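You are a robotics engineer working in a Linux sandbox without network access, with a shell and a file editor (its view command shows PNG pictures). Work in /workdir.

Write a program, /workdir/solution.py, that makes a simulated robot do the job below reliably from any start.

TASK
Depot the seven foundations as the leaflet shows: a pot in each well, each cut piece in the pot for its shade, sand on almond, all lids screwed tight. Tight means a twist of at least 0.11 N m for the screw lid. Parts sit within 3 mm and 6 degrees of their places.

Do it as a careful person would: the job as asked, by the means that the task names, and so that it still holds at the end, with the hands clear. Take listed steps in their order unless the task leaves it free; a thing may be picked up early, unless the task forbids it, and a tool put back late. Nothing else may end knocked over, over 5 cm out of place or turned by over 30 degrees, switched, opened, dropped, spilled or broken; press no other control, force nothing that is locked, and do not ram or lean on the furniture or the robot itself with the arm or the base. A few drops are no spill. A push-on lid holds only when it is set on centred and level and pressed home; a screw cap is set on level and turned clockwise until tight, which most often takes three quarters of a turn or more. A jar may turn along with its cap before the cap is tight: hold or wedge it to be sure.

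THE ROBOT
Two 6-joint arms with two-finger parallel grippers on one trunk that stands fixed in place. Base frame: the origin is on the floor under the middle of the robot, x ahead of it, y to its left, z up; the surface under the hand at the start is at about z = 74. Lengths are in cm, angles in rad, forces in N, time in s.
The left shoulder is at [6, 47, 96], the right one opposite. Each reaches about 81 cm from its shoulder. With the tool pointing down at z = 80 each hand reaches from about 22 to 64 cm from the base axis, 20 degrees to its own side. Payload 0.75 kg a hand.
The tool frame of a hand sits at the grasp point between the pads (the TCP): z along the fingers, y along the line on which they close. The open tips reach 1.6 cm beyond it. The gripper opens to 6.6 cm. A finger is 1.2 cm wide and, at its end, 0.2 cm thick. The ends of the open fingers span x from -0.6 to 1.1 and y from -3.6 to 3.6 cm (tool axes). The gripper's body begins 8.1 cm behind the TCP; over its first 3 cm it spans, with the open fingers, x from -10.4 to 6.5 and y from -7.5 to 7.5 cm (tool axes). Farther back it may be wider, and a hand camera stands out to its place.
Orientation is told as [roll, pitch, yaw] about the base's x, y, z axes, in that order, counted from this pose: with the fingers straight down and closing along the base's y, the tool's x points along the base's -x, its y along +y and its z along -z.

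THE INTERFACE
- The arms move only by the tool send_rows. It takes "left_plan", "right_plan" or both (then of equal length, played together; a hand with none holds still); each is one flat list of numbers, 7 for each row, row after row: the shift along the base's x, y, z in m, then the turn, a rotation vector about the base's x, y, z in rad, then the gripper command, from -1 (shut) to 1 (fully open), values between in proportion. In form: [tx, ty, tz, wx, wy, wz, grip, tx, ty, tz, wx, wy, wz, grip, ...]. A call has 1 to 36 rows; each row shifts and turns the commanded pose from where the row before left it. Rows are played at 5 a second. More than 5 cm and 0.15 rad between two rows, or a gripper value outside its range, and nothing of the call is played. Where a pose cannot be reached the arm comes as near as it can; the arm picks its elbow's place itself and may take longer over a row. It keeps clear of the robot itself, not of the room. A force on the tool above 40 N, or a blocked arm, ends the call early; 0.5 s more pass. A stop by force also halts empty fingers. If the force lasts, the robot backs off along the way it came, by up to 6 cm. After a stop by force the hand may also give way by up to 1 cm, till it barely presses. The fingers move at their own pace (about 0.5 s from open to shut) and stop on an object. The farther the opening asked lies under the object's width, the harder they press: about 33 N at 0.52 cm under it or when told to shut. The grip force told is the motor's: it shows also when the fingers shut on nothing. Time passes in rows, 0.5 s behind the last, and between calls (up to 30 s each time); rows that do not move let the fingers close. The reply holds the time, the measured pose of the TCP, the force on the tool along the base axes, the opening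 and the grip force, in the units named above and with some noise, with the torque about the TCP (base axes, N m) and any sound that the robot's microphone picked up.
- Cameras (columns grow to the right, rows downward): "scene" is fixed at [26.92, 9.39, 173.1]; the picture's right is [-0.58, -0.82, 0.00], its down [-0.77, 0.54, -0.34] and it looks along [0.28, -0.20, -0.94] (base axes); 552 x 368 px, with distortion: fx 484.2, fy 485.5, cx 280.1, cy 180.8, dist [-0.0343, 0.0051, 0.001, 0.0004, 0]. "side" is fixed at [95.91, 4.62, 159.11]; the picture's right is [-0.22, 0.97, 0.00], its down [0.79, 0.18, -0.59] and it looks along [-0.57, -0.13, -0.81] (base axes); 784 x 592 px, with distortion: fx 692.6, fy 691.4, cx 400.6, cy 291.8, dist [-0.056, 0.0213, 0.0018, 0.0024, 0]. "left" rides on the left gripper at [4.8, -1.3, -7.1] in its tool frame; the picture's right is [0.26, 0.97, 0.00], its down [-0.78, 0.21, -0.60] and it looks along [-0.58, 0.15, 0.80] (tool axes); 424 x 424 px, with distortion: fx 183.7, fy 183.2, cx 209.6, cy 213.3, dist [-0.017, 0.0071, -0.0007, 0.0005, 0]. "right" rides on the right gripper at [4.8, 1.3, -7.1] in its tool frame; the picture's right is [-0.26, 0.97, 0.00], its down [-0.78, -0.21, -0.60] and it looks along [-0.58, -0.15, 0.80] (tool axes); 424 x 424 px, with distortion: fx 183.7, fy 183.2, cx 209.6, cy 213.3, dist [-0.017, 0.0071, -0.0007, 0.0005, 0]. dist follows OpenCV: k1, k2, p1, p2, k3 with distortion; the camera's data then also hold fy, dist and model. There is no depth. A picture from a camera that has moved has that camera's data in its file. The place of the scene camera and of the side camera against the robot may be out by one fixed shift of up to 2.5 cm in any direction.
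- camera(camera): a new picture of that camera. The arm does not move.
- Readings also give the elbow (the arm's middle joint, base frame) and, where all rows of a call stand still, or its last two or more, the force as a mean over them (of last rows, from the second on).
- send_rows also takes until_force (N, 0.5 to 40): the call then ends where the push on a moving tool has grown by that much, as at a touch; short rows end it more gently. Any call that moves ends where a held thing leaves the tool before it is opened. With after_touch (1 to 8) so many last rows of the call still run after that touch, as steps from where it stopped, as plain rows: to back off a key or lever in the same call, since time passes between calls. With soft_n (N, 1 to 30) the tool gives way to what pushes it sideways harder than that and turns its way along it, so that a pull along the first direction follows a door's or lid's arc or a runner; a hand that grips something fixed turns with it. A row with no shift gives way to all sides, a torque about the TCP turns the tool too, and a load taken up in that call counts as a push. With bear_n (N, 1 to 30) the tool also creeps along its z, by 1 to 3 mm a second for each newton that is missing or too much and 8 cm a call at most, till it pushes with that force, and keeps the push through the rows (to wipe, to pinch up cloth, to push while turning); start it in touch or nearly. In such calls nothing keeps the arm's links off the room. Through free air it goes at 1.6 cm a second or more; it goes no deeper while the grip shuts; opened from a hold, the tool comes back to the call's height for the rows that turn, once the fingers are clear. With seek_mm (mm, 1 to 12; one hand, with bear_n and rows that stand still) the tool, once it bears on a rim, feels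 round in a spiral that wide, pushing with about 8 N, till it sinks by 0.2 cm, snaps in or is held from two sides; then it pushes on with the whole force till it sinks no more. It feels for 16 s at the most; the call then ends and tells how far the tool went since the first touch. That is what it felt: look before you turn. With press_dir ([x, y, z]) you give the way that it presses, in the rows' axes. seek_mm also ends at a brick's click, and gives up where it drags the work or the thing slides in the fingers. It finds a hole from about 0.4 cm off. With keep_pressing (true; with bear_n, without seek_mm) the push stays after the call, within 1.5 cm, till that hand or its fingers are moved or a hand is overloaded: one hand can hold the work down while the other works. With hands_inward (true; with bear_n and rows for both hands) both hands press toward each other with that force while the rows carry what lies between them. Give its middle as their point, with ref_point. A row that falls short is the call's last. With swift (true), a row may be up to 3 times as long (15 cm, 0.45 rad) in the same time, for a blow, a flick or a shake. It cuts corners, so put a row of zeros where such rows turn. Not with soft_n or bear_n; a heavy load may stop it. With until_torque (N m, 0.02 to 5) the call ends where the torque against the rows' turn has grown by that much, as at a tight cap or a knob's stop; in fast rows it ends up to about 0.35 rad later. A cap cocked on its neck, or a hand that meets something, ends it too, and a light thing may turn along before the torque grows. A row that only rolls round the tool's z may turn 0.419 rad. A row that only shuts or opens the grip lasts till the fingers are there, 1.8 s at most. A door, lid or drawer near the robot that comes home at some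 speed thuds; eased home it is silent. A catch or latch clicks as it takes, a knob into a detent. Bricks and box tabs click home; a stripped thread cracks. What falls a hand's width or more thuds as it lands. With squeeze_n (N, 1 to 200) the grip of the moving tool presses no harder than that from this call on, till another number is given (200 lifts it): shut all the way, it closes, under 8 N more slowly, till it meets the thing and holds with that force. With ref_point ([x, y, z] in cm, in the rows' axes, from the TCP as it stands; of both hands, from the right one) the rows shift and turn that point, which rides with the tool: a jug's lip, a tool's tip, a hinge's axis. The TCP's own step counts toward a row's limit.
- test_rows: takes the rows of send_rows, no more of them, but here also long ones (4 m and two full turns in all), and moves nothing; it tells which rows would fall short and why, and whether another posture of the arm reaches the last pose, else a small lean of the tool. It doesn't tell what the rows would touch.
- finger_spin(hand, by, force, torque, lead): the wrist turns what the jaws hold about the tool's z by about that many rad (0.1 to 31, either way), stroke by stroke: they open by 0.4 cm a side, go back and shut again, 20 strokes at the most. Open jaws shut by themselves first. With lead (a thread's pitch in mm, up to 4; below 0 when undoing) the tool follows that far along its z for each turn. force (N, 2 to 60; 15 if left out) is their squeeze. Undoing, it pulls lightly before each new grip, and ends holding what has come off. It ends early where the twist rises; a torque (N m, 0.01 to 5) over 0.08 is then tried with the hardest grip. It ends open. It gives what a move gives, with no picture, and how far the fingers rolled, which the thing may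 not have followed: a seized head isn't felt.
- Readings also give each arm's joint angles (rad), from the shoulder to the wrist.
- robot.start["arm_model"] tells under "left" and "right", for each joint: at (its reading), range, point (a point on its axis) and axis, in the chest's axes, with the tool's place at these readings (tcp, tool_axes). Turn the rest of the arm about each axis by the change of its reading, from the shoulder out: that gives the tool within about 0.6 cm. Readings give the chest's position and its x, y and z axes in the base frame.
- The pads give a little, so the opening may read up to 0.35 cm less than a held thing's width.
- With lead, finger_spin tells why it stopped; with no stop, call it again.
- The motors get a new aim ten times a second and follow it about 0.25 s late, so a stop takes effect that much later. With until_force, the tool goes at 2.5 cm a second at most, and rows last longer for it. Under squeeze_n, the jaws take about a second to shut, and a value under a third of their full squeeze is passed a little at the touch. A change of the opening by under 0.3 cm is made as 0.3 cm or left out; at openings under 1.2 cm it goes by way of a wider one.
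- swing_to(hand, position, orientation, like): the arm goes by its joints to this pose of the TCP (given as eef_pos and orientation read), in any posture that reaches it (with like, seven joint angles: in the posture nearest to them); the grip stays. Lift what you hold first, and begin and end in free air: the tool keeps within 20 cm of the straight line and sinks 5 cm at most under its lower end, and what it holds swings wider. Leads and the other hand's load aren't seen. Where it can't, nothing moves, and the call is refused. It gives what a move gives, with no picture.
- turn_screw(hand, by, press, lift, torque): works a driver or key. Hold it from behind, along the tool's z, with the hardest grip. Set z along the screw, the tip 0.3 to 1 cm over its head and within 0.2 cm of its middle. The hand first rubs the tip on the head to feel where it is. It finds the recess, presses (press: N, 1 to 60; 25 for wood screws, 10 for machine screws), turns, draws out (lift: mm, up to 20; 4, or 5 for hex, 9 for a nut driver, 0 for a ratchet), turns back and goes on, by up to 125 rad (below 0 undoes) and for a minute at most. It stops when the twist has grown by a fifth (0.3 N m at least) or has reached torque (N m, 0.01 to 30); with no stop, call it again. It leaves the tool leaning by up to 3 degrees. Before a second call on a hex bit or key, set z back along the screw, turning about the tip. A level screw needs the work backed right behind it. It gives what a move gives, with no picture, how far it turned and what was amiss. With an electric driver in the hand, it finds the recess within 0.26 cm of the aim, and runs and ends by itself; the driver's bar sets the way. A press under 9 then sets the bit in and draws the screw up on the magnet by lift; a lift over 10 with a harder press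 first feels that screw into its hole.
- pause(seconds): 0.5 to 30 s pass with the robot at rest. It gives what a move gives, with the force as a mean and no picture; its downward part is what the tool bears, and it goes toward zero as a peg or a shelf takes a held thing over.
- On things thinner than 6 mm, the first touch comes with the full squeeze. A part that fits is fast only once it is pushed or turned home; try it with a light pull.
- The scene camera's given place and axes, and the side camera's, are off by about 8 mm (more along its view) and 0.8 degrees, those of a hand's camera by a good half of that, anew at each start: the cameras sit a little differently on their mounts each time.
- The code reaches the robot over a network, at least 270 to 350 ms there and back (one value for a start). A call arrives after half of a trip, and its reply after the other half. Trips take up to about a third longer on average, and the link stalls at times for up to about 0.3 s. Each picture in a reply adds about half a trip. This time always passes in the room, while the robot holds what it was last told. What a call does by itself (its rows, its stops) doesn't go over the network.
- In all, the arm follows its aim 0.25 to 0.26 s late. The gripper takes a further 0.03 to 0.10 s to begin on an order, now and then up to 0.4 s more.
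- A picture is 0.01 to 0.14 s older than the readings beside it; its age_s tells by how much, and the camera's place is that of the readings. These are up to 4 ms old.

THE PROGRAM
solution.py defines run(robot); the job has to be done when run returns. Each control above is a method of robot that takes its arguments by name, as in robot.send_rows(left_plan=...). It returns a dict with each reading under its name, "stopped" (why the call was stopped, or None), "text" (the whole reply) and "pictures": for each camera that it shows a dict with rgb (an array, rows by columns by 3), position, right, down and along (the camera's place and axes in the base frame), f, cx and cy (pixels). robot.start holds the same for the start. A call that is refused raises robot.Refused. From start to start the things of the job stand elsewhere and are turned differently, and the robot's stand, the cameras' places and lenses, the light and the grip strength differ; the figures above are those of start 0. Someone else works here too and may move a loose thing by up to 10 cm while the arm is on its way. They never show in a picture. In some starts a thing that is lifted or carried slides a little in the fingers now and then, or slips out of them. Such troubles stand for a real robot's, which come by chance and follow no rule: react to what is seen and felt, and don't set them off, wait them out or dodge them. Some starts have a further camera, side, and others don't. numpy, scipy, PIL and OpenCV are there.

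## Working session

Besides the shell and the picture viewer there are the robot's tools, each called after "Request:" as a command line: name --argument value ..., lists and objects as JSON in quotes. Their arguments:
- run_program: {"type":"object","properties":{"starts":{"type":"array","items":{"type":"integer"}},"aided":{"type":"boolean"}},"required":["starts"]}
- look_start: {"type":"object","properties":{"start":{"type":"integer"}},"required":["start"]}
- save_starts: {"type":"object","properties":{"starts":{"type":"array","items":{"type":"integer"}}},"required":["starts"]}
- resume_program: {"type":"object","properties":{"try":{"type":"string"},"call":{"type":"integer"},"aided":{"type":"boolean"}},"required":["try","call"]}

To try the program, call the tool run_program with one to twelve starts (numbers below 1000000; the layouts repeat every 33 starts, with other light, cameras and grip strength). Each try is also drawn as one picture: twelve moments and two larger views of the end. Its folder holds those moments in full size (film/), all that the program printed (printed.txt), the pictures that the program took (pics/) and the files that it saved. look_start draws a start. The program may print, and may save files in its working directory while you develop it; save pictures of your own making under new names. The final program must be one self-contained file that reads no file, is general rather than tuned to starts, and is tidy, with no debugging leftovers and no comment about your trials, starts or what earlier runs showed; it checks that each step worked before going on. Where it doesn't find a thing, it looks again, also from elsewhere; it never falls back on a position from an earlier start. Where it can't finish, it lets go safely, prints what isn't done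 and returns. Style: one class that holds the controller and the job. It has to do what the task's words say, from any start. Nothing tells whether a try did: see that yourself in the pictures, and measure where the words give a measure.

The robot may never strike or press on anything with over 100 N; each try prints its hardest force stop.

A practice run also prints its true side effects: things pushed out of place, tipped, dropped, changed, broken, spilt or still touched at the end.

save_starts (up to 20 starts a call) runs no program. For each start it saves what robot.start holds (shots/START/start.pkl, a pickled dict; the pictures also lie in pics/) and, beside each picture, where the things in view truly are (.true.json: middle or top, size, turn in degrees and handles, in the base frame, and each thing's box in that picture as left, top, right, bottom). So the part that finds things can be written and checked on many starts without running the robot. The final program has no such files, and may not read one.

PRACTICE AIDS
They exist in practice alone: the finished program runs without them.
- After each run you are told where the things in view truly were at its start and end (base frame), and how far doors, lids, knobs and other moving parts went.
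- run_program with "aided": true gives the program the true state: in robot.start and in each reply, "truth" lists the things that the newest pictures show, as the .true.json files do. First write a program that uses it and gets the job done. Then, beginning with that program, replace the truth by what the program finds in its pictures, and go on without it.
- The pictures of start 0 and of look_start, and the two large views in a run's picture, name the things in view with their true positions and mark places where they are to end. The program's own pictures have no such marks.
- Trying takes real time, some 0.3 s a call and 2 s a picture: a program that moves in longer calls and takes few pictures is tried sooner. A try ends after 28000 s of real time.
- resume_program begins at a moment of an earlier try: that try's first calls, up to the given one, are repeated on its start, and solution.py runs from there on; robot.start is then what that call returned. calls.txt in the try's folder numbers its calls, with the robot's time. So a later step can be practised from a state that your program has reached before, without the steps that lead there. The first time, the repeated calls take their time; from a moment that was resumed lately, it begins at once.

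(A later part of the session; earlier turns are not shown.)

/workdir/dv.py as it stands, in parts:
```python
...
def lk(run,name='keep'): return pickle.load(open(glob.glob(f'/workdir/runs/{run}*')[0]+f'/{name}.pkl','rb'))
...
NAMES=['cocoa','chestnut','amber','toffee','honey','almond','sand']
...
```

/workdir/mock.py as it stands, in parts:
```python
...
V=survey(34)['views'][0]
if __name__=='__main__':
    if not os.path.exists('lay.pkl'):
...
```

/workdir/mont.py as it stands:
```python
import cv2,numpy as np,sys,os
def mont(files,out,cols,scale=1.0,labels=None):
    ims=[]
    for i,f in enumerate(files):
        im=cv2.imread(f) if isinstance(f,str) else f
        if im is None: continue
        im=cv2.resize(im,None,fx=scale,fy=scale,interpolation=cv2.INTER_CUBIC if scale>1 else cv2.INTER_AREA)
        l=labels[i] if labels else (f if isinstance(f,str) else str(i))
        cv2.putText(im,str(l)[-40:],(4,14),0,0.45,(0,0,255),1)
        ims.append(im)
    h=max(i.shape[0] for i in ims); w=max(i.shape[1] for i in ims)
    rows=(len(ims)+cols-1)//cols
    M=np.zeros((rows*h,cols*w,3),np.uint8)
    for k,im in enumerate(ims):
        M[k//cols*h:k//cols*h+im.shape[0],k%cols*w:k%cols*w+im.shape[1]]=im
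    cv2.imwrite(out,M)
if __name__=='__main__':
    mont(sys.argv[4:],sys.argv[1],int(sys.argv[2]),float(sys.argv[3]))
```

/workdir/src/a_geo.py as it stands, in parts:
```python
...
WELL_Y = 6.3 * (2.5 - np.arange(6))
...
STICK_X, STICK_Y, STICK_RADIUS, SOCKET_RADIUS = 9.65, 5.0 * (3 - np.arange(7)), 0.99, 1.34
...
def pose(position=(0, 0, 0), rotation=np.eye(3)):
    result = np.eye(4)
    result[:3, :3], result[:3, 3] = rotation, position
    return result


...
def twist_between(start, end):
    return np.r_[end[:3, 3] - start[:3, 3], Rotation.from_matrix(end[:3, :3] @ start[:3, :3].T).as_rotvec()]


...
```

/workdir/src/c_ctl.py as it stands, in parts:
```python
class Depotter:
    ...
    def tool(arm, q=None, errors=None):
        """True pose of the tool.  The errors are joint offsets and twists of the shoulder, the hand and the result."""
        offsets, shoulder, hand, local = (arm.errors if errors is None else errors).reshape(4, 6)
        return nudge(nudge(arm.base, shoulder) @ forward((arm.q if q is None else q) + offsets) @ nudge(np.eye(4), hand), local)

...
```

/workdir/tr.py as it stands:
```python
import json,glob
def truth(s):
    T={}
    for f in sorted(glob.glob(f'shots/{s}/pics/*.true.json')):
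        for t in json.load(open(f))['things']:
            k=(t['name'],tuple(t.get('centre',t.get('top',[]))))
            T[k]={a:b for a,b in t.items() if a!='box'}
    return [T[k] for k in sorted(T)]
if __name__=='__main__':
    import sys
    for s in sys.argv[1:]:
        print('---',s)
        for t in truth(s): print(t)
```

Request:
run_program --starts '[101,102,103,104,105,107,108,110,111,112,113,114]' --aided true

```text
start 101: the program ran to its end; ended at 1448 s after 758 calls; force stops 0; side effects: none; picture: runs/026_start101/film.png
truly, at the start (base frame, cm): square pot middle [51.5, 18.5, 76.0], turned 50.0 degrees; square pot middle [61.3, 30.4, 75.2], turned -41.0 degrees; square pot middle [54.1, 28.4, 75.2], turned 81.0 degrees; square pot middle [29.4, 13.6, 75.2], turned 73.0 degrees; square pot middle [42.0, 20.9, 76.0], turned 56.0 degrees; square pot middle [32.6, 23.6, 75.7], turned 54.0 degrees; cut cocoa piece middle [57.6, 9.5, 81.6], turned -90.0 degrees; cut chestnut piece middle [57.6, 4.5, 81.5], turned -90.0 degrees; cut amber piece middle [57.6, -0.5, 81.5], turned -90.0 degrees; cut toffee piece middle [57.6, -5.5, 81.5], turned -90.0 degrees; cut honey piece middle [57.6, -10.5, 81.5], turned -90.0 degrees; cut almond piece middle [57.6, -15.5, 81.5], turned -90.0 degrees; cut sand piece middle [57.6, -20.5, 81.5], turned -90.0 degrees; screw lid middle [59.4, -27.2, 75.3], turned 77.0 degrees; screw lid middle [50.0, -29.8, 75.3], turned -90.0 degrees; screw lid middle [44.0, -27.9, 75.3], turned 69.0 degrees
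truly, at the end (base frame, cm): square pot middle [48.0, -14.8, 76.4], turned -1.0 degrees; square pot middle [48.1, 10.3, 76.4], turned 90.0 degrees; square pot middle [48.1, 4.0, 76.4], turned 90.0 degrees; square pot middle [48.0, -21.2, 76.4], turned -2.0 degrees; square pot middle [48.0, -8.6, 76.4], turned -1.0 degrees; square pot middle [48.0, -2.2, 76.4], turned 179.0 degrees; cut cocoa piece middle [48.3, 9.9, 76.2], turned -126.0 degrees; cut chestnut piece middle [48.0, 4.1, 76.2], turned -91.0 degrees; cut amber piece middle [48.1, -2.2, 76.2], turned -79.0 degrees; cut toffee piece middle [47.8, -8.7, 76.2], turned -91.0 degrees; cut honey piece middle [47.9, -14.9, 76.2], turned -91.0 degrees; cut almond piece middle [47.8, -20.8, 76.2], turned -91.0 degrees; cut sand piece middle [47.7, -20.9, 77.1], turned -151.0 degrees; screw lid middle [48.0, -2.2, 77.5], turned 122.0 degrees; screw lid middle [48.0, -14.8, 77.5], turned -76.0 degrees; screw lid middle [48.0, -8.6, 77.5], turned 88.0 degrees
   screwed 1.44 0.06 0.3225681743552545 call 757
[(True, 1, True, True), (True, 1, True, True), (True, 1, True, True), (True, 1, True, True), (True, 1, True, True), (True, 2, True, True)]

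start 102: the program ran to its end; ended at 1301 s after 725 calls; force stops 0; side effects: none; picture: runs/026_start102/film.png
truly, at the start (base frame, cm): square pot middle [52.5, 17.6, 76.0], turned 32.0 degrees; square pot middle [59.4, 27.2, 75.2], turned -23.0 degrees; square pot middle [35.0, 33.7, 75.2], turned 106.0 degrees; square pot middle [62.0, 20.1, 75.7], turned -156.0 degrees; square pot middle [29.7, 5.4, 75.2], turned -150.0 degrees; square pot middle [30.2, -27.8, 75.2], turned 62.0 degrees; cut cocoa piece middle [57.6, 9.5, 81.6], turned -90.0 degrees; cut chestnut piece middle [57.6, 4.5, 81.5], turned -90.0 degrees; cut amber piece middle [57.6, -0.5, 81.5], turned -90.0 degrees; cut toffee piece middle [57.6, -5.5, 81.5], turned -90.0 degrees; cut honey piece middle [57.6, -10.5, 81.5], turned -90.0 degrees; cut almond piece middle [57.6, -15.5, 81.5], turned -90.0 degrees; cut sand piece middle [57.6, -20.5, 81.5], turned -90.0 degrees; screw lid middle [36.6, -39.3, 74.5], turned 164.0 degrees; screw lid middle [48.7, -32.8, 75.3], turned 107.0 degrees; screw lid middle [43.2, -29.8, 75.3], turned -90.0 degrees
truly, at the end (base frame, cm): square pot middle [47.9, -8.6, 76.4], turned -2.0 degrees; square pot middle [48.0, 4.0, 76.4], turned -91.0 degrees; square pot middle [47.9, 10.3, 76.4], turned 89.0 degrees; square pot middle [47.9, -2.3, 76.4], turned 180.0 degrees; square pot middle [47.9, -14.9, 76.4], turned 178.0 degrees; square pot middle [48.0, -21.2, 76.4], turned -1.0 degrees; cut cocoa piece middle [48.1, 10.4, 76.2], turned -106.0 degrees; cut chestnut piece middle [47.9, 4.0, 76.2], turned -91.0 degrees; cut amber piece middle [48.0, -2.4, 76.2], turned -84.0 degrees; cut toffee piece middle [47.6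, -8.3, 76.2], turned -92.0 degrees; cut honey piece middle [48.1, -14.8, 76.2], turned -92.0 degrees; cut almond piece middle [47.8, -21.3, 76.2], turned -92.0 degrees; cut sand piece middle [47.6, -21.2, 77.1], turned -93.0 degrees; screw lid middle [48.0, -21.2, 77.5], turned 178.0 degrees; screw lid middle [47.9, -8.6, 77.5], turned 135.0 degrees; screw lid middle [47.9, -2.3, 77.5], turned -73.0 degrees
   screwed 1.48 0.05 0.3427492454197585 call 724
[(True, 1, True, True), (True, 1, True, True), (True, 1, True, True), (True, 1, True, True), (True, 1, True, True), (True, 2, True, True)]

start 103: the program ran to its end; ended at 1471 s after 775 calls; force stops 0; side effects: none; picture: runs/026_start103/film.png
truly, at the start (base frame, cm): square pot middle [33.6, 29.2, 75.2], turned -167.0 degrees; square pot middle [59.0, 28.2, 75.2], turned -26.0 degrees; square pot middle [48.4, 28.6, 75.2], turned 171.0 degrees; square pot middle [31.8, -14.4, 75.7], turned 83.0 degrees; square pot middle [36.2, -6.0, 76.0], turned 150.0 degrees; square pot middle [33.8, 7.9, 76.0], turned -118.0 degrees; cut cocoa piece middle [57.6, 9.5, 81.6], turned -90.0 degrees; cut chestnut piece middle [57.6, 4.5, 81.5], turned -90.0 degrees; cut amber piece middle [57.6, -0.5, 81.5], turned -90.0 degrees; cut toffee piece middle [57.6, -5.5, 81.5], turned -90.0 degrees; cut honey piece middle [57.6, -10.5, 81.5], turned -90.0 degrees; cut almond piece middle [57.6, -15.5, 81.5], turned -90.0 degrees; cut sand piece middle [57.6, -20.5, 81.5], turned -90.0 degrees; screw lid middle [53.6, -38.1, 74.5], turned -174.0 degrees; screw lid middle [50.0, -29.8, 75.3], turned -90.0 degrees; screw lid middle [43.2, -29.8, 75.3], turned -90.0 degrees
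truly, at the end (base frame, cm): square pot middle [48.0, 10.2, 76.4], turned 90.0 degrees; square pot middle [48.1, -2.4, 76.4], turned -1.0 degrees; square pot middle [48.0, 3.9, 76.4], turned -91.0 degrees; square pot middle [48.1, -21.2, 76.4], turned -1.0 degrees; square pot middle [48.1, -15.0, 76.4], turned 88.0 degrees; square pot middle [48.1, -8.7, 76.4], turned 178.0 degrees; cut cocoa piece middle [48.0, 9.8, 76.2], turned -91.0 degrees; cut chestnut piece middle [48.3, 3.7, 76.2], turned 81.0 degrees; cut amber piece middle [48.2, -2.5, 76.2], turned -92.0 degrees; cut toffee piece middle [48.3, -8.6, 76.2], turned -95.0 degrees; cut honey piece middle [48.4, -14.8, 76.2], turned -92.0 degrees; cut almond piece middle [48.1, -21.2, 76.2], turned -91.0 degrees; cut sand piece middle [48.2, -21.1, 77.1], turned -91.0 degrees; screw lid middle [48.1, -15.0, 77.5], turned -159.0 degrees; screw lid middle [48.1, -8.7, 77.5], turned -62.0 degrees; screw lid middle [48.1, -2.4, 77.5], turned -77.0 degrees
   screwed 1.54 0.14 0.25710808840568194 call 774
[(True, 1, True, True), (True, 1, True, True), (True, 1, True, True), (True, 1, True, True), (True, 1, True, True), (True, 2, True, True)]

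start 104: the program ran to its end; ended at 1504 s after 763 calls; force stops 0; side effects: none; picture: runs/026_start104/film.png
truly, at the start (base frame, cm): square pot middle [29.4, 14.8, 75.2], turned 28.0 degrees; square pot middle [65.0, 21.5, 75.2], turned -38.0 degrees; square pot middle [45.6, 23.5, 75.2], turned 85.0 degrees; square pot middle [49.8, 15.2, 76.0], turned 129.0 degrees; square pot middle [30.8, -2.0, 75.6], turned 40.0 degrees; square pot middle [43.7, 16.2, 76.0], turned -18.0 degrees; cut cocoa piece middle [57.6, 4.5, 81.6], turned -90.0 degrees; cut chestnut piece middle [57.6, -0.5, 81.5], turned -90.0 degrees; cut amber piece middle [57.6, -5.5, 81.5], turned -90.0 degrees; cut toffee piece middle [57.6, -10.5, 81.5], turned -90.0 degrees; cut honey piece middle [57.6, -15.5, 81.5], turned -90.0 degrees; cut almond piece middle [57.6, -20.5, 81.5], turned -90.0 degrees; cut sand piece middle [57.6, -25.5, 81.5], turned -90.0 degrees; screw lid middle [49.0, -48.2, 74.5], turned -155.0 degrees; screw lid middle [48.7, -38.3, 75.3], turned 88.0 degrees; screw lid middle [43.2, -34.8, 75.3], turned -90.0 degrees
truly, at the end (base frame, cm): square pot middle [48.0, -19.9, 76.4], turned -1.0 degrees; square pot middle [48.1, -1.0, 76.4], turned -91.0 degrees; square pot middle [48.1, 5.3, 76.4], turned -91.0 degrees; square pot middle [48.1, -13.6, 76.4], turned 90.0 degrees; square pot middle [48.0, -26.2, 76.4], turned -2.0 degrees; square pot middle [48.1, -7.3, 76.4], turned -1.0 degrees; cut cocoa piece middle [48.1, 5.5, 76.2], turned -92.0 degrees; cut chestnut piece middle [48.1, -1.0, 76.2], turned -93.0 degrees; cut amber piece middle [48.2, -7.5, 76.2], turned -93.0 degrees; cut toffee piece middle [48.0,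 -13.6, 76.2], turned -91.0 degrees; cut honey piece middle [48.0, -19.9, 76.2], turned -91.0 degrees; cut almond piece middle [48.1, -26.2, 76.2], turned 131.0 degrees; cut sand piece middle [48.0, -26.3, 77.1], turned -107.0 degrees; screw lid middle [48.0, -26.2, 77.5], turned -130.0 degrees; screw lid middle [48.0, -19.9, 77.5], turned 106.0 degrees; screw lid middle [48.1, -13.6, 77.5], turned -58.0 degrees
   screwed 1.52 0.13 0.35784479239768635 call 762
[(True, 1, True, True), (True, 1, True, True), (True, 1, True, False), (True, 1, True, False), (True, 1, True, False), (True, 2, True, True)]

start 105: the program ran to its end; ended at 1319 s after 711 calls; force stops 0; side effects: none; picture: runs/026_start105/film.png
truly, at the start (base frame, cm): square pot middle [59.3, 22.3, 76.0], turned -152.0 degrees; square pot middle [48.1, 30.1, 75.2], turned -87.0 degrees; square pot middle [29.6, 12.0, 75.2], turned 156.0 degrees; square pot middle [51.9, 16.9, 76.0], turned -25.0 degrees; square pot middle [36.8, 29.4, 75.2], turned -122.0 degrees; square pot middle [36.9, 15.9, 76.0], turned 33.0 degrees; cut cocoa piece middle [57.6, 9.5, 81.6], turned -90.0 degrees; cut chestnut piece middle [57.6, 4.5, 81.5], turned -90.0 degrees; cut amber piece middle [57.6, -0.5, 81.5], turned -90.0 degrees; cut toffee piece middle [57.6, -5.5, 81.5], turned -90.0 degrees; cut honey piece middle [57.6, -10.5, 81.5], turned -90.0 degrees; cut almond piece middle [57.6, -15.5, 81.5], turned -90.0 degrees; cut sand piece middle [57.6, -20.5, 81.5], turned -90.0 degrees; screw lid middle [53.2, -41.8, 74.5], turned -132.0 degrees; screw lid middle [49.8, -33.1, 75.3], turned -170.0 degrees; screw lid middle [43.1, -31.4, 75.3], turned -138.0 degrees
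truly, at the end (base frame, cm): square pot middle [48.2, -2.3, 76.4], turned 179.0 degrees; square pot middle [48.1, 10.3, 76.4], turned -91.0 degrees; square pot middle [48.1, -21.2, 76.4], turned 88.0 degrees; square pot middle [48.1, -8.6, 76.4], turned -91.0 degrees; square pot middle [48.1, 4.0, 76.4], turned 179.0 degrees; square pot middle [48.1, -15.0, 76.4], turned 0.0 degrees; cut cocoa piece middle [48.2, 10.3, 76.2], turned -92.0 degrees; cut chestnut piece middle [48.2, 3.9, 76.2], turned -93.0 degrees; cut amber piece middle [48.3, -2.3, 76.2], turned -91.0 degrees; cut toffee piece middle [48.0, -8.2, 76.2], turned -100.0 degrees; cut honey piece middle [48.0, -15.1, 76.2], turned -92.0 degrees; cut almond piece middle [48.1, -20.9, 76.2], turned -91.0 degrees; cut sand piece middle [47.8, -21.4, 77.1], turned 31.0 degrees; screw lid middle [48.1, -21.2, 77.5], turned -103.0 degrees; screw lid middle [48.1, -15.0, 77.5], turned -153.0 degrees; screw lid middle [48.1, -8.6, 77.5], turned -110.0 degrees
   screwed 1.49 0.03 0.4662881821239275 call 710
[(True, 1, True, True), (True, 1, True, True), (True, 1, True, True), (True, 1, True, True), (True, 1, True, True), (True, 2, True, True)]

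start 107: the program ran to its end; ended at 1360 s after 701 calls; force stops 0; side effects: none; picture: runs/026_start107/film.png
truly, at the start (base frame, cm): square pot middle [32.1, 4.8, 75.8], turned -100.0 degrees; square pot middle [67.4, 24.9, 75.2], turned -132.0 degrees; square pot middle [30.7, -3.3, 75.2], turned -5.0 degrees; square pot middle [30.3, 11.4, 75.2], turned 37.0 degrees; square pot middle [43.1, 21.1, 76.0], turned 45.0 degrees; square pot middle [38.6, 13.8, 76.0], turned -19.0 degrees; cut cocoa piece middle [57.6, 9.5, 81.6], turned -90.0 degrees; cut chestnut piece middle [57.6, 4.5, 81.5], turned -90.0 degrees; cut amber piece middle [57.6, -0.5, 81.5], turned -90.0 degrees; cut toffee piece middle [57.6, -5.5, 81.5], turned -90.0 degrees; cut honey piece middle [57.6, -10.5, 81.5], turned -90.0 degrees; cut almond piece middle [57.6, -15.5, 81.5], turned -90.0 degrees; cut sand piece middle [57.6, -20.5, 81.5], turned -90.0 degrees; screw lid middle [64.8, -35.9, 74.5], turned -158.0 degrees; screw lid middle [49.0, -27.6, 75.3], turned -100.0 degrees; screw lid middle [43.2, -29.8, 75.3], turned -90.0 degrees
truly, at the end (base frame, cm): square pot middle [48.0, -14.9, 76.4], turned -179.0 degrees; square pot middle [48.1, 10.3, 76.4], turned -91.0 degrees; square pot middle [48.0, -21.2, 76.4], turned -92.0 degrees; square pot middle [48.1, -8.6, 76.4], turned -1.0 degrees; square pot middle [48.1, 4.0, 76.4], turned 0.0 degrees; square pot middle [48.1, -2.3, 76.4], turned -91.0 degrees; cut cocoa piece middle [48.1, 10.4, 76.2], turned -107.0 degrees; cut chestnut piece middle [48.3, 4.0, 76.2], turned -92.0 degrees; cut amber piece middle [48.2, -2.3, 76.2], turned -93.0 degrees; cut toffee piece middle [48.1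, -8.6, 76.2], turned -77.0 degrees; cut honey piece middle [48.2, -14.6, 76.2], turned -89.0 degrees; cut almond piece middle [48.1, -21.2, 76.2], turned -94.0 degrees; cut sand piece middle [48.1, -21.1, 77.1], turned -4.0 degrees; screw lid middle [48.0, -14.9, 77.5], turned -127.0 degrees; screw lid middle [48.1, -2.3, 77.5], turned -101.0 degrees; screw lid middle [48.1, -8.6, 77.5], turned -93.0 degrees
   screwed 1.52 0.01 0.5495039873224946 call 700
[(True, 1, True, True), (True, 1, True, True), (True, 1, True, True), (True, 1, True, True), (True, 1, True, True), (True, 2, True, True)]

start 108: the program ran to its end; ended at 1380 s after 703 calls; force stops 0; side effects: depot stick7 tipped; picture: runs/026_start108/film.png
truly, at the start (base frame, cm): square pot middle [51.9, 32.3, 75.2], turned -78.0 degrees; square pot middle [47.1, 21.3, 76.0], turned 69.0 degrees; square pot middle [67.2, 19.6, 75.2], turned -50.0 degrees; square pot middle [37.1, 3.0, 76.0], turned 126.0 degrees; square pot middle [31.2, 15.5, 75.7], turned -126.0 degrees; square pot middle [32.6, 27.2, 75.2], turned -39.0 degrees; cut cocoa piece middle [57.6, 9.5, 81.6], turned -90.0 degrees; cut chestnut piece middle [57.6, 4.5, 81.5], turned -90.0 degrees; cut amber piece middle [57.6, -0.5, 81.5], turned -90.0 degrees; cut toffee piece middle [57.6, -5.5, 81.5], turned -90.0 degrees; cut honey piece middle [57.6, -10.5, 81.5], turned -90.0 degrees; cut almond piece middle [57.6, -15.5, 81.5], turned -90.0 degrees; cut sand piece middle [57.6, -20.5, 81.5], turned -90.0 degrees; screw lid middle [46.9, -40.0, 74.5], turned 69.0 degrees; screw lid middle [50.0, -29.8, 75.3], turned -90.0 degrees; screw lid middle [43.2, -29.8, 75.3], turned -90.0 degrees
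truly, at the end (base frame, cm): square pot middle [48.2, 10.3, 76.4], turned -92.0 degrees; square pot middle [48.2, -2.2, 76.4], turned 90.0 degrees; square pot middle [48.2, -8.6, 76.4], turned 178.0 degrees; square pot middle [48.2, -21.2, 76.4], turned 180.0 degrees; square pot middle [48.2, -14.9, 76.4], turned 178.0 degrees; square pot middle [48.2, 4.0, 76.4], turned -1.0 degrees; cut cocoa piece middle [48.0, 10.4, 76.2], turned -104.0 degrees; cut chestnut piece middle [48.3, 3.9, 76.2], turned -90.0 degrees; cut amber piece middle [57.7, -0.5, 81.5], turned -65.0 degrees; cut toffee piece middle [48.2, -8.6, 76.2], turned -100.0 degrees; cut honey piece middle [48.2, -14.9, 76.2], turned -76.0 degrees; cut almond piece middle [48.1, -21.2, 76.2], turned -89.0 degrees; cut sand piece middle [48.3, -21.4, 77.1], turned -143.0 degrees; screw lid middle [46.9, -40.0, 74.5], turned 69.0 degrees; screw lid middle [47.4, -22.5, 77.5], turned -101.0 degrees; screw lid middle [48.2, -14.9, 77.5], turned -77.0 degrees
found lid [11.  19.9 74.8] 0 0.74 0.72
[(True, 1, True, True), (True, 1, True, True), (True, 0, False, False), (True, 1, True, True), (True, 1, True, True), (True, 2, False, False)]

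start 110: the program ran to its end; ended at 1578 s after 841 calls; force stops 0; side effects: none; picture: runs/026_start110/film.png
truly, at the start (base frame, cm): square pot middle [28.7, 12.7, 75.2], turned -92.0 degrees; square pot middle [30.4, 18.3, 75.2], turned -2.0 degrees; square pot middle [43.2, 24.1, 75.7], turned -110.0 degrees; square pot middle [55.4, 19.6, 76.0], turned 133.0 degrees; square pot middle [42.3, 31.9, 75.2], turned -152.0 degrees; square pot middle [30.2, -21.1, 75.2], turned 89.0 degrees; cut cocoa piece middle [57.6, 9.5, 81.6], turned -90.0 degrees; cut chestnut piece middle [57.6, 4.5, 81.5], turned -90.0 degrees; cut amber piece middle [57.6, -0.5, 81.5], turned -90.0 degrees; cut toffee piece middle [57.6, -5.5, 81.5], turned -90.0 degrees; cut honey piece middle [57.6, -10.5, 81.5], turned -90.0 degrees; cut almond piece middle [57.6, -15.5, 81.5], turned -90.0 degrees; cut sand piece middle [57.6, -20.5, 81.5], turned -90.0 degrees; screw lid middle [58.6, -38.9, 74.5], turned -2.0 degrees; screw lid middle [50.0, -29.8, 75.3], turned -90.0 degrees; screw lid middle [43.2, -28.0, 75.3], turned 170.0 degrees
truly, at the end (base frame, cm): square pot middle [52.1, -14.8, 76.5], turned 143.0 degrees; square pot middle [48.1, -8.6, 76.4], turned -91.0 degrees; square pot middle [48.1, 4.1, 76.4], turned 88.0 degrees; square pot middle [48.2, -2.2, 76.4], turned 90.0 degrees; square pot middle [48.1, 10.4, 76.4], turned -92.0 degrees; square pot middle [48.2, -21.1, 76.4], turned 0.0 degrees; cut cocoa piece middle [47.8, 10.1, 76.2], turned -123.0 degrees; cut chestnut piece middle [48.2, 4.4, 76.6], turned -52.0 degrees; cut amber piece middle [48.3, -2.2, 76.2], turned -85.0 degrees; cut toffee piece middle [48.2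, -8.6, 76.2], turned -88.0 degrees; cut honey piece middle [48.6, -14.7, 75.7], turned 175.0 degrees; cut almond piece middle [48.3, -21.1, 76.2], turned -91.0 degrees; cut sand piece middle [48.0, -21.1, 77.1], turned 165.0 degrees; screw lid middle [53.7, -11.5, 75.3], turned -23.0 degrees; screw lid middle [48.2, -2.2, 77.5], turned -60.0 degrees; screw lid middle [44.4, -0.8, 76.4], turned -175.0 degrees
   screwed 0.33 0.18 None call 840
[(True, 1, True, True), (True, 1, True, True), (True, 1, True, True), (True, 1, True, False), (True, 1, True, False), (True, 2, False, False)]

start 111: the program ran to its end; ended at 1524 s after 819 calls; force stops 0; side effects: none; picture: runs/026_start111/film.png
truly, at the start (base frame, cm): square pot middle [42.5, 27.1, 75.2], turned -78.0 degrees; square pot middle [60.0, 23.8, 75.2], turned 176.0 degrees; square pot middle [48.0, 13.7, 76.0], turned -124.0 degrees; square pot middle [36.4, -8.1, 76.0], turned 159.0 degrees; square pot middle [36.4, 13.1, 76.0], turned 106.0 degrees; square pot middle [35.5, 4.7, 76.0], turned -107.0 degrees; cut cocoa piece middle [57.6, 4.5, 81.6], turned -90.0 degrees; cut chestnut piece middle [57.6, -0.5, 81.5], turned -90.0 degrees; cut amber piece middle [57.6, -5.5, 81.5], turned -90.0 degrees; cut toffee piece middle [57.6, -10.5, 81.5], turned -90.0 degrees; cut honey piece middle [57.6, -15.5, 81.5], turned -90.0 degrees; cut almond piece middle [57.6, -20.5, 81.5], turned -90.0 degrees; cut sand piece middle [57.6, -25.5, 81.5], turned -90.0 degrees; screw lid middle [29.5, -23.2, 74.5], turned 22.0 degrees; screw lid middle [50.0, -34.8, 75.3], turned -90.0 degrees; screw lid middle [43.2, -34.8, 75.3], turned -90.0 degrees
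truly, at the end (base frame, cm): square pot middle [48.1, 5.4, 76.4], turned -180.0 degrees; square pot middle [48.2, -0.9, 76.4], turned 90.0 degrees; square pot middle [48.1, -7.2, 76.4], turned 180.0 degrees; square pot middle [48.1, -26.1, 76.4], turned 88.0 degrees; square pot middle [48.1, -13.5, 76.4], turned 88.0 degrees; square pot middle [48.1, -19.8, 76.4], turned 179.0 degrees; cut cocoa piece middle [48.2, 5.5, 76.2], turned -90.0 degrees; cut chestnut piece middle [48.2, -0.9, 76.2], turned -90.0 degrees; cut amber piece middle [47.9, -7.3, 76.6], turned 41.0 degrees; cut toffee piece middle [47.9, -13.9, 76.2], turned -74.0 degrees; cut honey piece middle [48.2, -20.1, 76.2], turned -91.0 degrees; cut sand piece middle [48.2, -26.1, 77.1], turned -77.0 degrees; screw lid middle [48.2, -0.9, 77.5], turned -6.0 degrees; screw lid middle [48.1, -13.5, 77.5], turned -76.0 degrees; screw lid middle [53.5, -6.4, 75.3], turned -105.0 degrees; screw lid middle [48.1, 5.4, 77.5], turned -56.0 degrees
   screwed 1.48 0.08 0.3719036146033951 call 818
[(True, 1, True, True), (True, 1, True, True), (True, 1, True, False), (True, 1, True, True), (True, 1, True, True), (True, 2, True, True)]

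start 112: the program ran to its end; ended at 1401 s after 765 calls; force stops 0; side effects: none; picture: runs/026_start112/film.png
truly, at the start (base frame, cm): square pot middle [33.2, -5.9, 76.0], turned 6.0 degrees; square pot middle [43.3, 19.6, 76.0], turned 133.0 degrees; square pot middle [29.7, 8.3, 75.2], turned -36.0 degrees; square pot middle [46.4, 33.8, 75.2], turned 85.0 degrees; square pot middle [30.3, 15.5, 75.2], turned 102.0 degrees; square pot middle [33.2, 29.9, 75.2], turned -97.0 degrees; cut cocoa piece middle [57.6, 9.5, 81.6], turned -90.0 degrees; cut chestnut piece middle [57.6, 4.5, 81.5], turned -90.0 degrees; cut amber piece middle [57.6, -0.5, 81.5], turned -90.0 degrees; cut toffee piece middle [57.6, -5.5, 81.5], turned -90.0 degrees; cut honey piece middle [57.6, -10.5, 81.5], turned -90.0 degrees; cut almond piece middle [57.6, -15.5, 81.5], turned -90.0 degrees; cut sand piece middle [57.6, -20.5, 81.5], turned -90.0 degrees; screw lid middle [35.0, -34.3, 75.1], turned 135.0 degrees; screw lid middle [50.0, -29.8, 75.3], turned -90.0 degrees; screw lid middle [43.2, -29.8, 75.3], turned -90.0 degrees
truly, at the end (base frame, cm): square pot middle [48.1, -21.2, 76.4], turned -92.0 degrees; square pot middle [48.1, -2.2, 76.4], turned 90.0 degrees; square pot middle [48.1, -14.9, 76.4], turned -91.0 degrees; square pot middle [48.2, 10.4, 76.4], turned 90.0 degrees; square pot middle [48.1, -8.5, 76.4], turned 89.0 degrees; square pot middle [48.2, 4.1, 76.4], turned -90.0 degrees; cut cocoa piece middle [48.0, 10.4, 76.2], turned -104.0 degrees; cut chestnut piece middle [48.2, 3.9, 76.2], turned -100.0 degrees; cut amber piece middle [48.3, -1.9, 76.2], turned -95.0 degrees; cut toffee piece middle [48.2, -8.5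, 76.2], turned -88.0 degrees; cut honey piece middle [48.0, -15.0, 76.2], turned -122.0 degrees; cut almond piece middle [48.2, -21.1, 76.2], turned -95.0 degrees; cut sand piece middle [48.2, -21.0, 77.1], turned -50.0 degrees; screw lid middle [48.1, -21.2, 77.5], turned -141.0 degrees; screw lid middle [48.1, -14.9, 77.5], turned -62.0 degrees; screw lid middle [48.1, -8.5, 77.5], turned -76.0 degrees
   screwed 1.48 0.05 0.32171900704174844 call 764
[(True, 1, True, True), (True, 1, True, True), (True, 1, True, True), (True, 1, True, True), (True, 1, True, True), (True, 2, True, True)]

start 113: the program ran to its end; ended at 1372 s after 752 calls; force stops 0; side effects: none; picture: runs/026_start113/film.png
truly, at the start (base frame, cm): square pot middle [52.8, 30.4, 75.2], turned -110.0 degrees; square pot middle [62.3, 29.1, 75.2], turned 169.0 degrees; square pot middle [43.7, 34.7, 75.2], turned -22.0 degrees; square pot middle [29.3, 21.1, 75.2], turned -105.0 degrees; square pot middle [44.1, 27.5, 75.2], turned -64.0 degrees; square pot middle [35.8, 9.7, 76.0], turned 31.0 degrees; cut cocoa piece middle [57.6, 9.5, 81.6], turned -90.0 degrees; cut chestnut piece middle [57.6, 4.5, 81.5], turned -90.0 degrees; cut amber piece middle [57.6, -0.5, 81.5], turned -90.0 degrees; cut toffee piece middle [57.6, -5.5, 81.5], turned -90.0 degrees; cut honey piece middle [57.6, -10.5, 81.5], turned -90.0 degrees; cut almond piece middle [57.6, -15.5, 81.5], turned -90.0 degrees; cut sand piece middle [57.6, -20.5, 81.5], turned -90.0 degrees; screw lid middle [51.4, -39.6, 74.5], turned 48.0 degrees; screw lid middle [49.3, -31.5, 75.3], turned 26.0 degrees; screw lid middle [43.2, -29.8, 75.3], turned -90.0 degrees
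truly, at the end (base frame, cm): square pot middle [48.1, 4.7, 76.8], turned 0.0 degrees; square pot middle [48.1, -2.2, 76.4], turned 90.0 degrees; square pot middle [48.1, 10.3, 76.4], turned -1.0 degrees; square pot middle [48.0, -14.9, 76.4], turned 178.0 degrees; square pot middle [48.1, -8.6, 76.4], turned -92.0 degrees; square pot middle [48.0, -21.2, 76.4], turned -2.0 degrees; cut cocoa piece middle [48.2, 10.4, 76.2], turned -106.0 degrees; cut chestnut piece middle [48.1, 4.3, 76.5], turned 77.0 degrees; cut amber piece middle [48.1, -2.2, 76.2], turned -91.0 degrees; cut toffee piece middle [48.0, -8.6, 76.2], turned -93.0 degrees; cut honey piece middle [48.1, -14.8, 76.2], turned -89.0 degrees; cut almond piece middle [47.9, -21.2, 76.2], turned -93.0 degrees; cut sand piece middle [47.9, -21.1, 77.1], turned -48.0 degrees; screw lid middle [48.0, -21.2, 77.5], turned 74.0 degrees; screw lid middle [48.0, -14.9, 77.5], turned 40.0 degrees; screw lid middle [48.1, -8.6, 77.5], turned -79.0 degrees
   screwed 1.5 -0.0 0.3966495569028865 call 751
[(True, 1, True, True), (True, 1, True, False), (True, 1, True, True), (True, 1, True, True), (True, 1, True, True), (True, 2, True, True)]

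start 114: the program ran to its end; ended at 1398 s after 719 calls; force stops 0; side effects: none; picture: runs/026_start114/film.png
truly, at the start (base frame, cm): square pot middle [64.0, 21.9, 75.2], turned -176.0 degrees; square pot middle [38.0, 8.8, 76.0], turned -154.0 degrees; square pot middle [38.9, 24.4, 75.2], turned 173.0 degrees; square pot middle [28.7, -6.4, 75.2], turned 95.0 degrees; square pot middle [33.3, -27.4, 76.0], turned 177.0 degrees; square pot middle [36.4, 0.2, 76.0], turned -84.0 degrees; cut cocoa piece middle [57.6, 4.5, 81.6], turned -90.0 degrees; cut chestnut piece middle [57.6, -0.5, 81.5], turned -90.0 degrees; cut amber piece middle [57.6, -5.5, 81.5], turned -90.0 degrees; cut toffee piece middle [57.6, -10.5, 81.5], turned -90.0 degrees; cut honey piece middle [57.6, -15.5, 81.5], turned -90.0 degrees; cut almond piece middle [57.6, -20.5, 81.5], turned -90.0 degrees; cut sand piece middle [57.6, -25.5, 81.5], turned -90.0 degrees; screw lid middle [48.7, -44.2, 74.5], turned -2.0 degrees; screw lid middle [50.0, -34.8, 75.3], turned -90.0 degrees; screw lid middle [43.2, -34.8, 75.3], turned -90.0 degrees
truly, at the end (base frame, cm): square pot middle [48.1, -0.9, 76.4], turned 88.0 degrees; square pot middle [48.1, -7.2, 76.4], turned 178.0 degrees; square pot middle [48.1, 5.3, 76.4], turned -91.0 degrees; square pot middle [48.1, -19.8, 76.4], turned -2.0 degrees; square pot middle [48.1, -26.1, 76.4], turned 178.0 degrees; square pot middle [48.1, -13.5, 76.4], turned 178.0 degrees; cut cocoa piece middle [48.1, 5.5, 76.2], turned -91.0 degrees; cut chestnut piece middle [48.4, -1.2, 76.2], turned -101.0 degrees; cut amber piece middle [48.0, -7.3, 76.2], turned -92.0 degrees; cut toffee piece middle [48.1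, -13.6, 76.2], turned -78.0 degrees; cut honey piece middle [47.9, -19.6, 76.2], turned -79.0 degrees; cut almond piece middle [48.0, -26.1, 76.2], turned -138.0 degrees; cut sand piece middle [48.1, -26.0, 77.1], turned -76.0 degrees; screw lid middle [48.1, -26.1, 77.5], turned 24.0 degrees; screw lid middle [48.1, -7.2, 77.5], turned -62.0 degrees; screw lid middle [48.1, -13.5, 77.5], turned -61.0 degrees
   screwed 1.45 0.02 0.3102678625811623 call 718
[(True, 1, True, True), (True, 1, True, True), (True, 1, True, True), (True, 1, True, True), (True, 1, True, True), (True, 2, True, True)]
```

```bash
cd /workdir && cat > t54.py <<'E'
from dv import *
# per well: piece offset from its pot (mm) after drop / before lid / after open / at the end, with lid hover data
def org_of(K): return np.mean([np.array(t['centre'])-(9.65,STICK_Y[NAMES.index(t['name'].split()[1])],0) for t in K['truth'] if 'cut' in t['name']],0)*(1,1,0)
def state(tr,org,i):
    c=org[:2]+(0,WELL_Y[i]); pot=[t for t in tr if 'pot' in t['name'] and norm(np.array(t['centre'][:2])-c)<2.5]
    out=[]
    for nm in [NAMES[i]]+['sand']*(i==5):
        pc=[t for t in tr if nm in t['name']]
        out.append((np.array(pc[0]['centre'][:2])-pot[0]['centre'][:2],pc[0]['tilt'],pc[0]['yaw'],pot[0]['tilt']) if pot and pc else None)
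    return out
fmt=lambda S:'/'.join('-' if s is None else f"{s[0][0]*10:.0f},{s[0][1]*10:.0f}"+(f"t{s[1]}" if s[1] else '')+(f"P{s[3]}" if s[3] else '') for s in S)
if __name__=='__main__':
  for d in sorted(glob.glob(f'runs/{sys.argv[1]}*')):
    run=d.split('/')[1]; K=lk(run); org=org_of(K); N=K['notes']; print('##',run)
    for j,(l,v,k,T,n) in enumerate(N):
        if l!='hover': continue
        top=v.extra; i=np.abs(WELL_Y-top[1,3]).argmin(); tw=twist_between(top,T)
        o=N[j+1]; r=N[j+2]; e=(v.pose[:3,3]-top[:3,3])*(1,1,0); u=e/norm(e); w=np.cross(Z,u); uv=lambda t:np.array([t[:3]@u,t[:3]@w,t[2]])*10
        print(i,v.arm[0],round(np.degrees(np.arccos(-v.tool[2,2]))),n,'hov',uv(tw).round(1),'open',uv(twist_between(top,o[3])).round(1),'rest',uv(twist_between(top,r[3])).round(1),'|',fmt(state(N[j-1][1].truth,org,i)),fmt(state(v.truth,org,i)),fmt(state(o[1].truth,org,i)),fmt(state(r[1].truth,org,i)))
E
python t54.py 026 | sed 's/\[ */[/g; s/  */ /g'
```

```text
## 026_start101Traceback (most recent call last):
  File "/workdir/t54.py", line 19, in <module>
    print(i,v.arm[0],round(np.degrees(np.arccos(-v.tool[2,2]))),n,'hov',uv(tw).round(1),'open',uv(twist_between(top,o[3])).round(1),'rest',uv(twist_between(top,r[3])).round(1),'|',fmt(state(N[j-1][1].truth,org,i)),fmt(state(v.truth,org,i)),fmt(state(o[1].truth,org,i)),fmt(state(r[1].truth,org,i)))
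                                                                                                                                                                                        ~~~~~^^^^^^^^^^^^^^^^^^^^^^^
  File "/workdir/t54.py", line 7, in state
    for nm in [NAMES[i]]+['sand']*(i==5):
                         ~~~~~~~~^^~~~~~
TypeError: can't multiply sequence by non-int of type 'numpy.bool'
```

```bash
cd /workdir && ls && wc -l src/* && cat t54.py && cat mk.sh && cat e12.py && ls runs | tail -30
```

```text
all_truth.pkl
ba.pkl
ba2.pkl
cam.py
dv.py
e10.py
e11.py
e12.py
e13.py
e14.py
e15.py
e16.py
e17.py
e2.py
e3.py
e4.py
e5.py
e6.py
e7.py
e8.py
e9.py
edge.py
exbase.py
fix.py
kin.py
lay.pkl
lids.pkl
mk.sh
mock.py
mont.py
mount.pkl
mounts.pkl
pics
plot.py
rows.pkl
runs
shots
solution.py
src
src_bak1
src_bak2
start0
summ.py
t1.py
t10.py
t11.py
t12.py
t13.py
t14.py
t15.py
t16.py
t17.py
t18.py
t19.py
t2.py
t20.py
t21.py
t22.py
t23.py
t24.py
t25.py
t26.py
t27.py
t28.py
t29.py
t3.py
t30.py
t31.py
t32.py
t33.py
t34.py
t35.py
t36.py
t37.py
t38.py
t39.py
t4.py
t40.py
t41.py
t42.py
t43.py
t44.py
t45.py
t46.py
t47.py
t48.py
t49.py
t5.py
t50.py
t51.py
t52.py
t53.py
t54.py
t6.py
t7.py
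t8.py
t9.py
tl.py
tr.py
tt.py
up.py
v
  403 src/a_geo.py
  259 src/b_obj.py
  320 src/c_ctl.py
  445 src/d_job.py
   43 src/z_rec.py
 1470 total
from dv import *
# per well: piece offset from its pot (mm) after drop / before lid / after open / at the end, with lid hover data
def org_of(K): return np.mean([np.array(t['centre'])-(9.65,STICK_Y[NAMES.index(t['name'].split()[1])],0) for t in K['truth'] if 'cut' in t['name']],0)*(1,1,0)
def state(tr,org,i):
    c=org[:2]+(0,WELL_Y[i]); pot=[t for t in tr if 'pot' in t['name'] and norm(np.array(t['centre'][:2])-c)<2.5]
    out=[]
    for nm in [NAMES[i]]+['sand']*(i==5):
        pc=[t for t in tr if nm in t['name']]
        out.append((np.array(pc[0]['centre'][:2])-pot[0]['centre'][:2],pc[0]['tilt'],pc[0]['yaw'],pot[0]['tilt']) if pot and pc else None)
    return out
fmt=lambda S:'/'.join('-' if s is None else f"{s[0][0]*10:.0f},{s[0][1]*10:.0f}"+(f"t{s[1]}" if s[1] else '')+(f"P{s[3]}" if s[3] else '') for s in S)
if __name__=='__main__':
  for d in sorted(glob.glob(f'runs/{sys.argv[1]}*')):
    run=d.split('/')[1]; K=lk(run); org=org_of(K); N=K['notes']; print('##',run)
    for j,(l,v,k,T,n) in enumerate(N):
        if l!='hover': continue
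        top=v.extra; i=np.abs(WELL_Y-top[1,3]).argmin(); tw=twist_between(top,T)
        o=N[j+1]; r=N[j+2]; e=(v.pose[:3,3]-top[:3,3])*(1,1,0); u=e/norm(e); w=np.cross(Z,u); uv=lambda t:np.array([t[:3]@u,t[:3]@w,t[2]])*10
        print(i,v.arm[0],round(np.degrees(np.arccos(-v.tool[2,2]))),n,'hov',uv(tw).round(1),'open',uv(twist_between(top,o[3])).round(1),'rest',uv(twist_between(top,r[3])).round(1),'|',fmt(state(N[j-1][1].truth,org,i)),fmt(state(v.truth,org,i)),fmt(state(o[1].truth,org,i)),fmt(state(r[1].truth,org,i)))
#!/bin/bash
# usage: mk.sh main.py [RUN LABEL] -> practice build (optionally with embedded checkpoint state)
cd /workdir; cat src/a_geo.py src/b_*.py src/c_*.py src/d_*.py $1 src/z_rec.py 2>/dev/null > solution.py
if [ -n "$2" ]; then python - <<P
import pickle,glob,zlib,base64
d=glob.glob('/workdir/runs/$2*')[0]; c=pickle.load(open(d+'/keep.pkl','rb'))['ckpt']['$3']
open('solution.py','a').write('STATE=%r\n'%base64.b64encode(zlib.compress(pickle.dumps(c))).decode()); print('resume',d,'call',c[0])
P
fi
python -c "import ast;ast.parse(open('/workdir/solution.py').read())"; wc -l solution.py


TAIL = 3
def main(robot, keep):
    Depotter(robot).work()
017_start34
018_start34
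019_start34
020_start34
020_start40
020_start51
020_start55
020_start62
020_start76
020_start87
020_start94
021_start34
022_start34
023_start34
023_start40
023_start51
024_start34
025_start0
026_start101
026_start102
026_start103
026_start104
026_start105
026_start107
026_start108
026_start110
026_start111
026_start112
026_start113
026_start114
```

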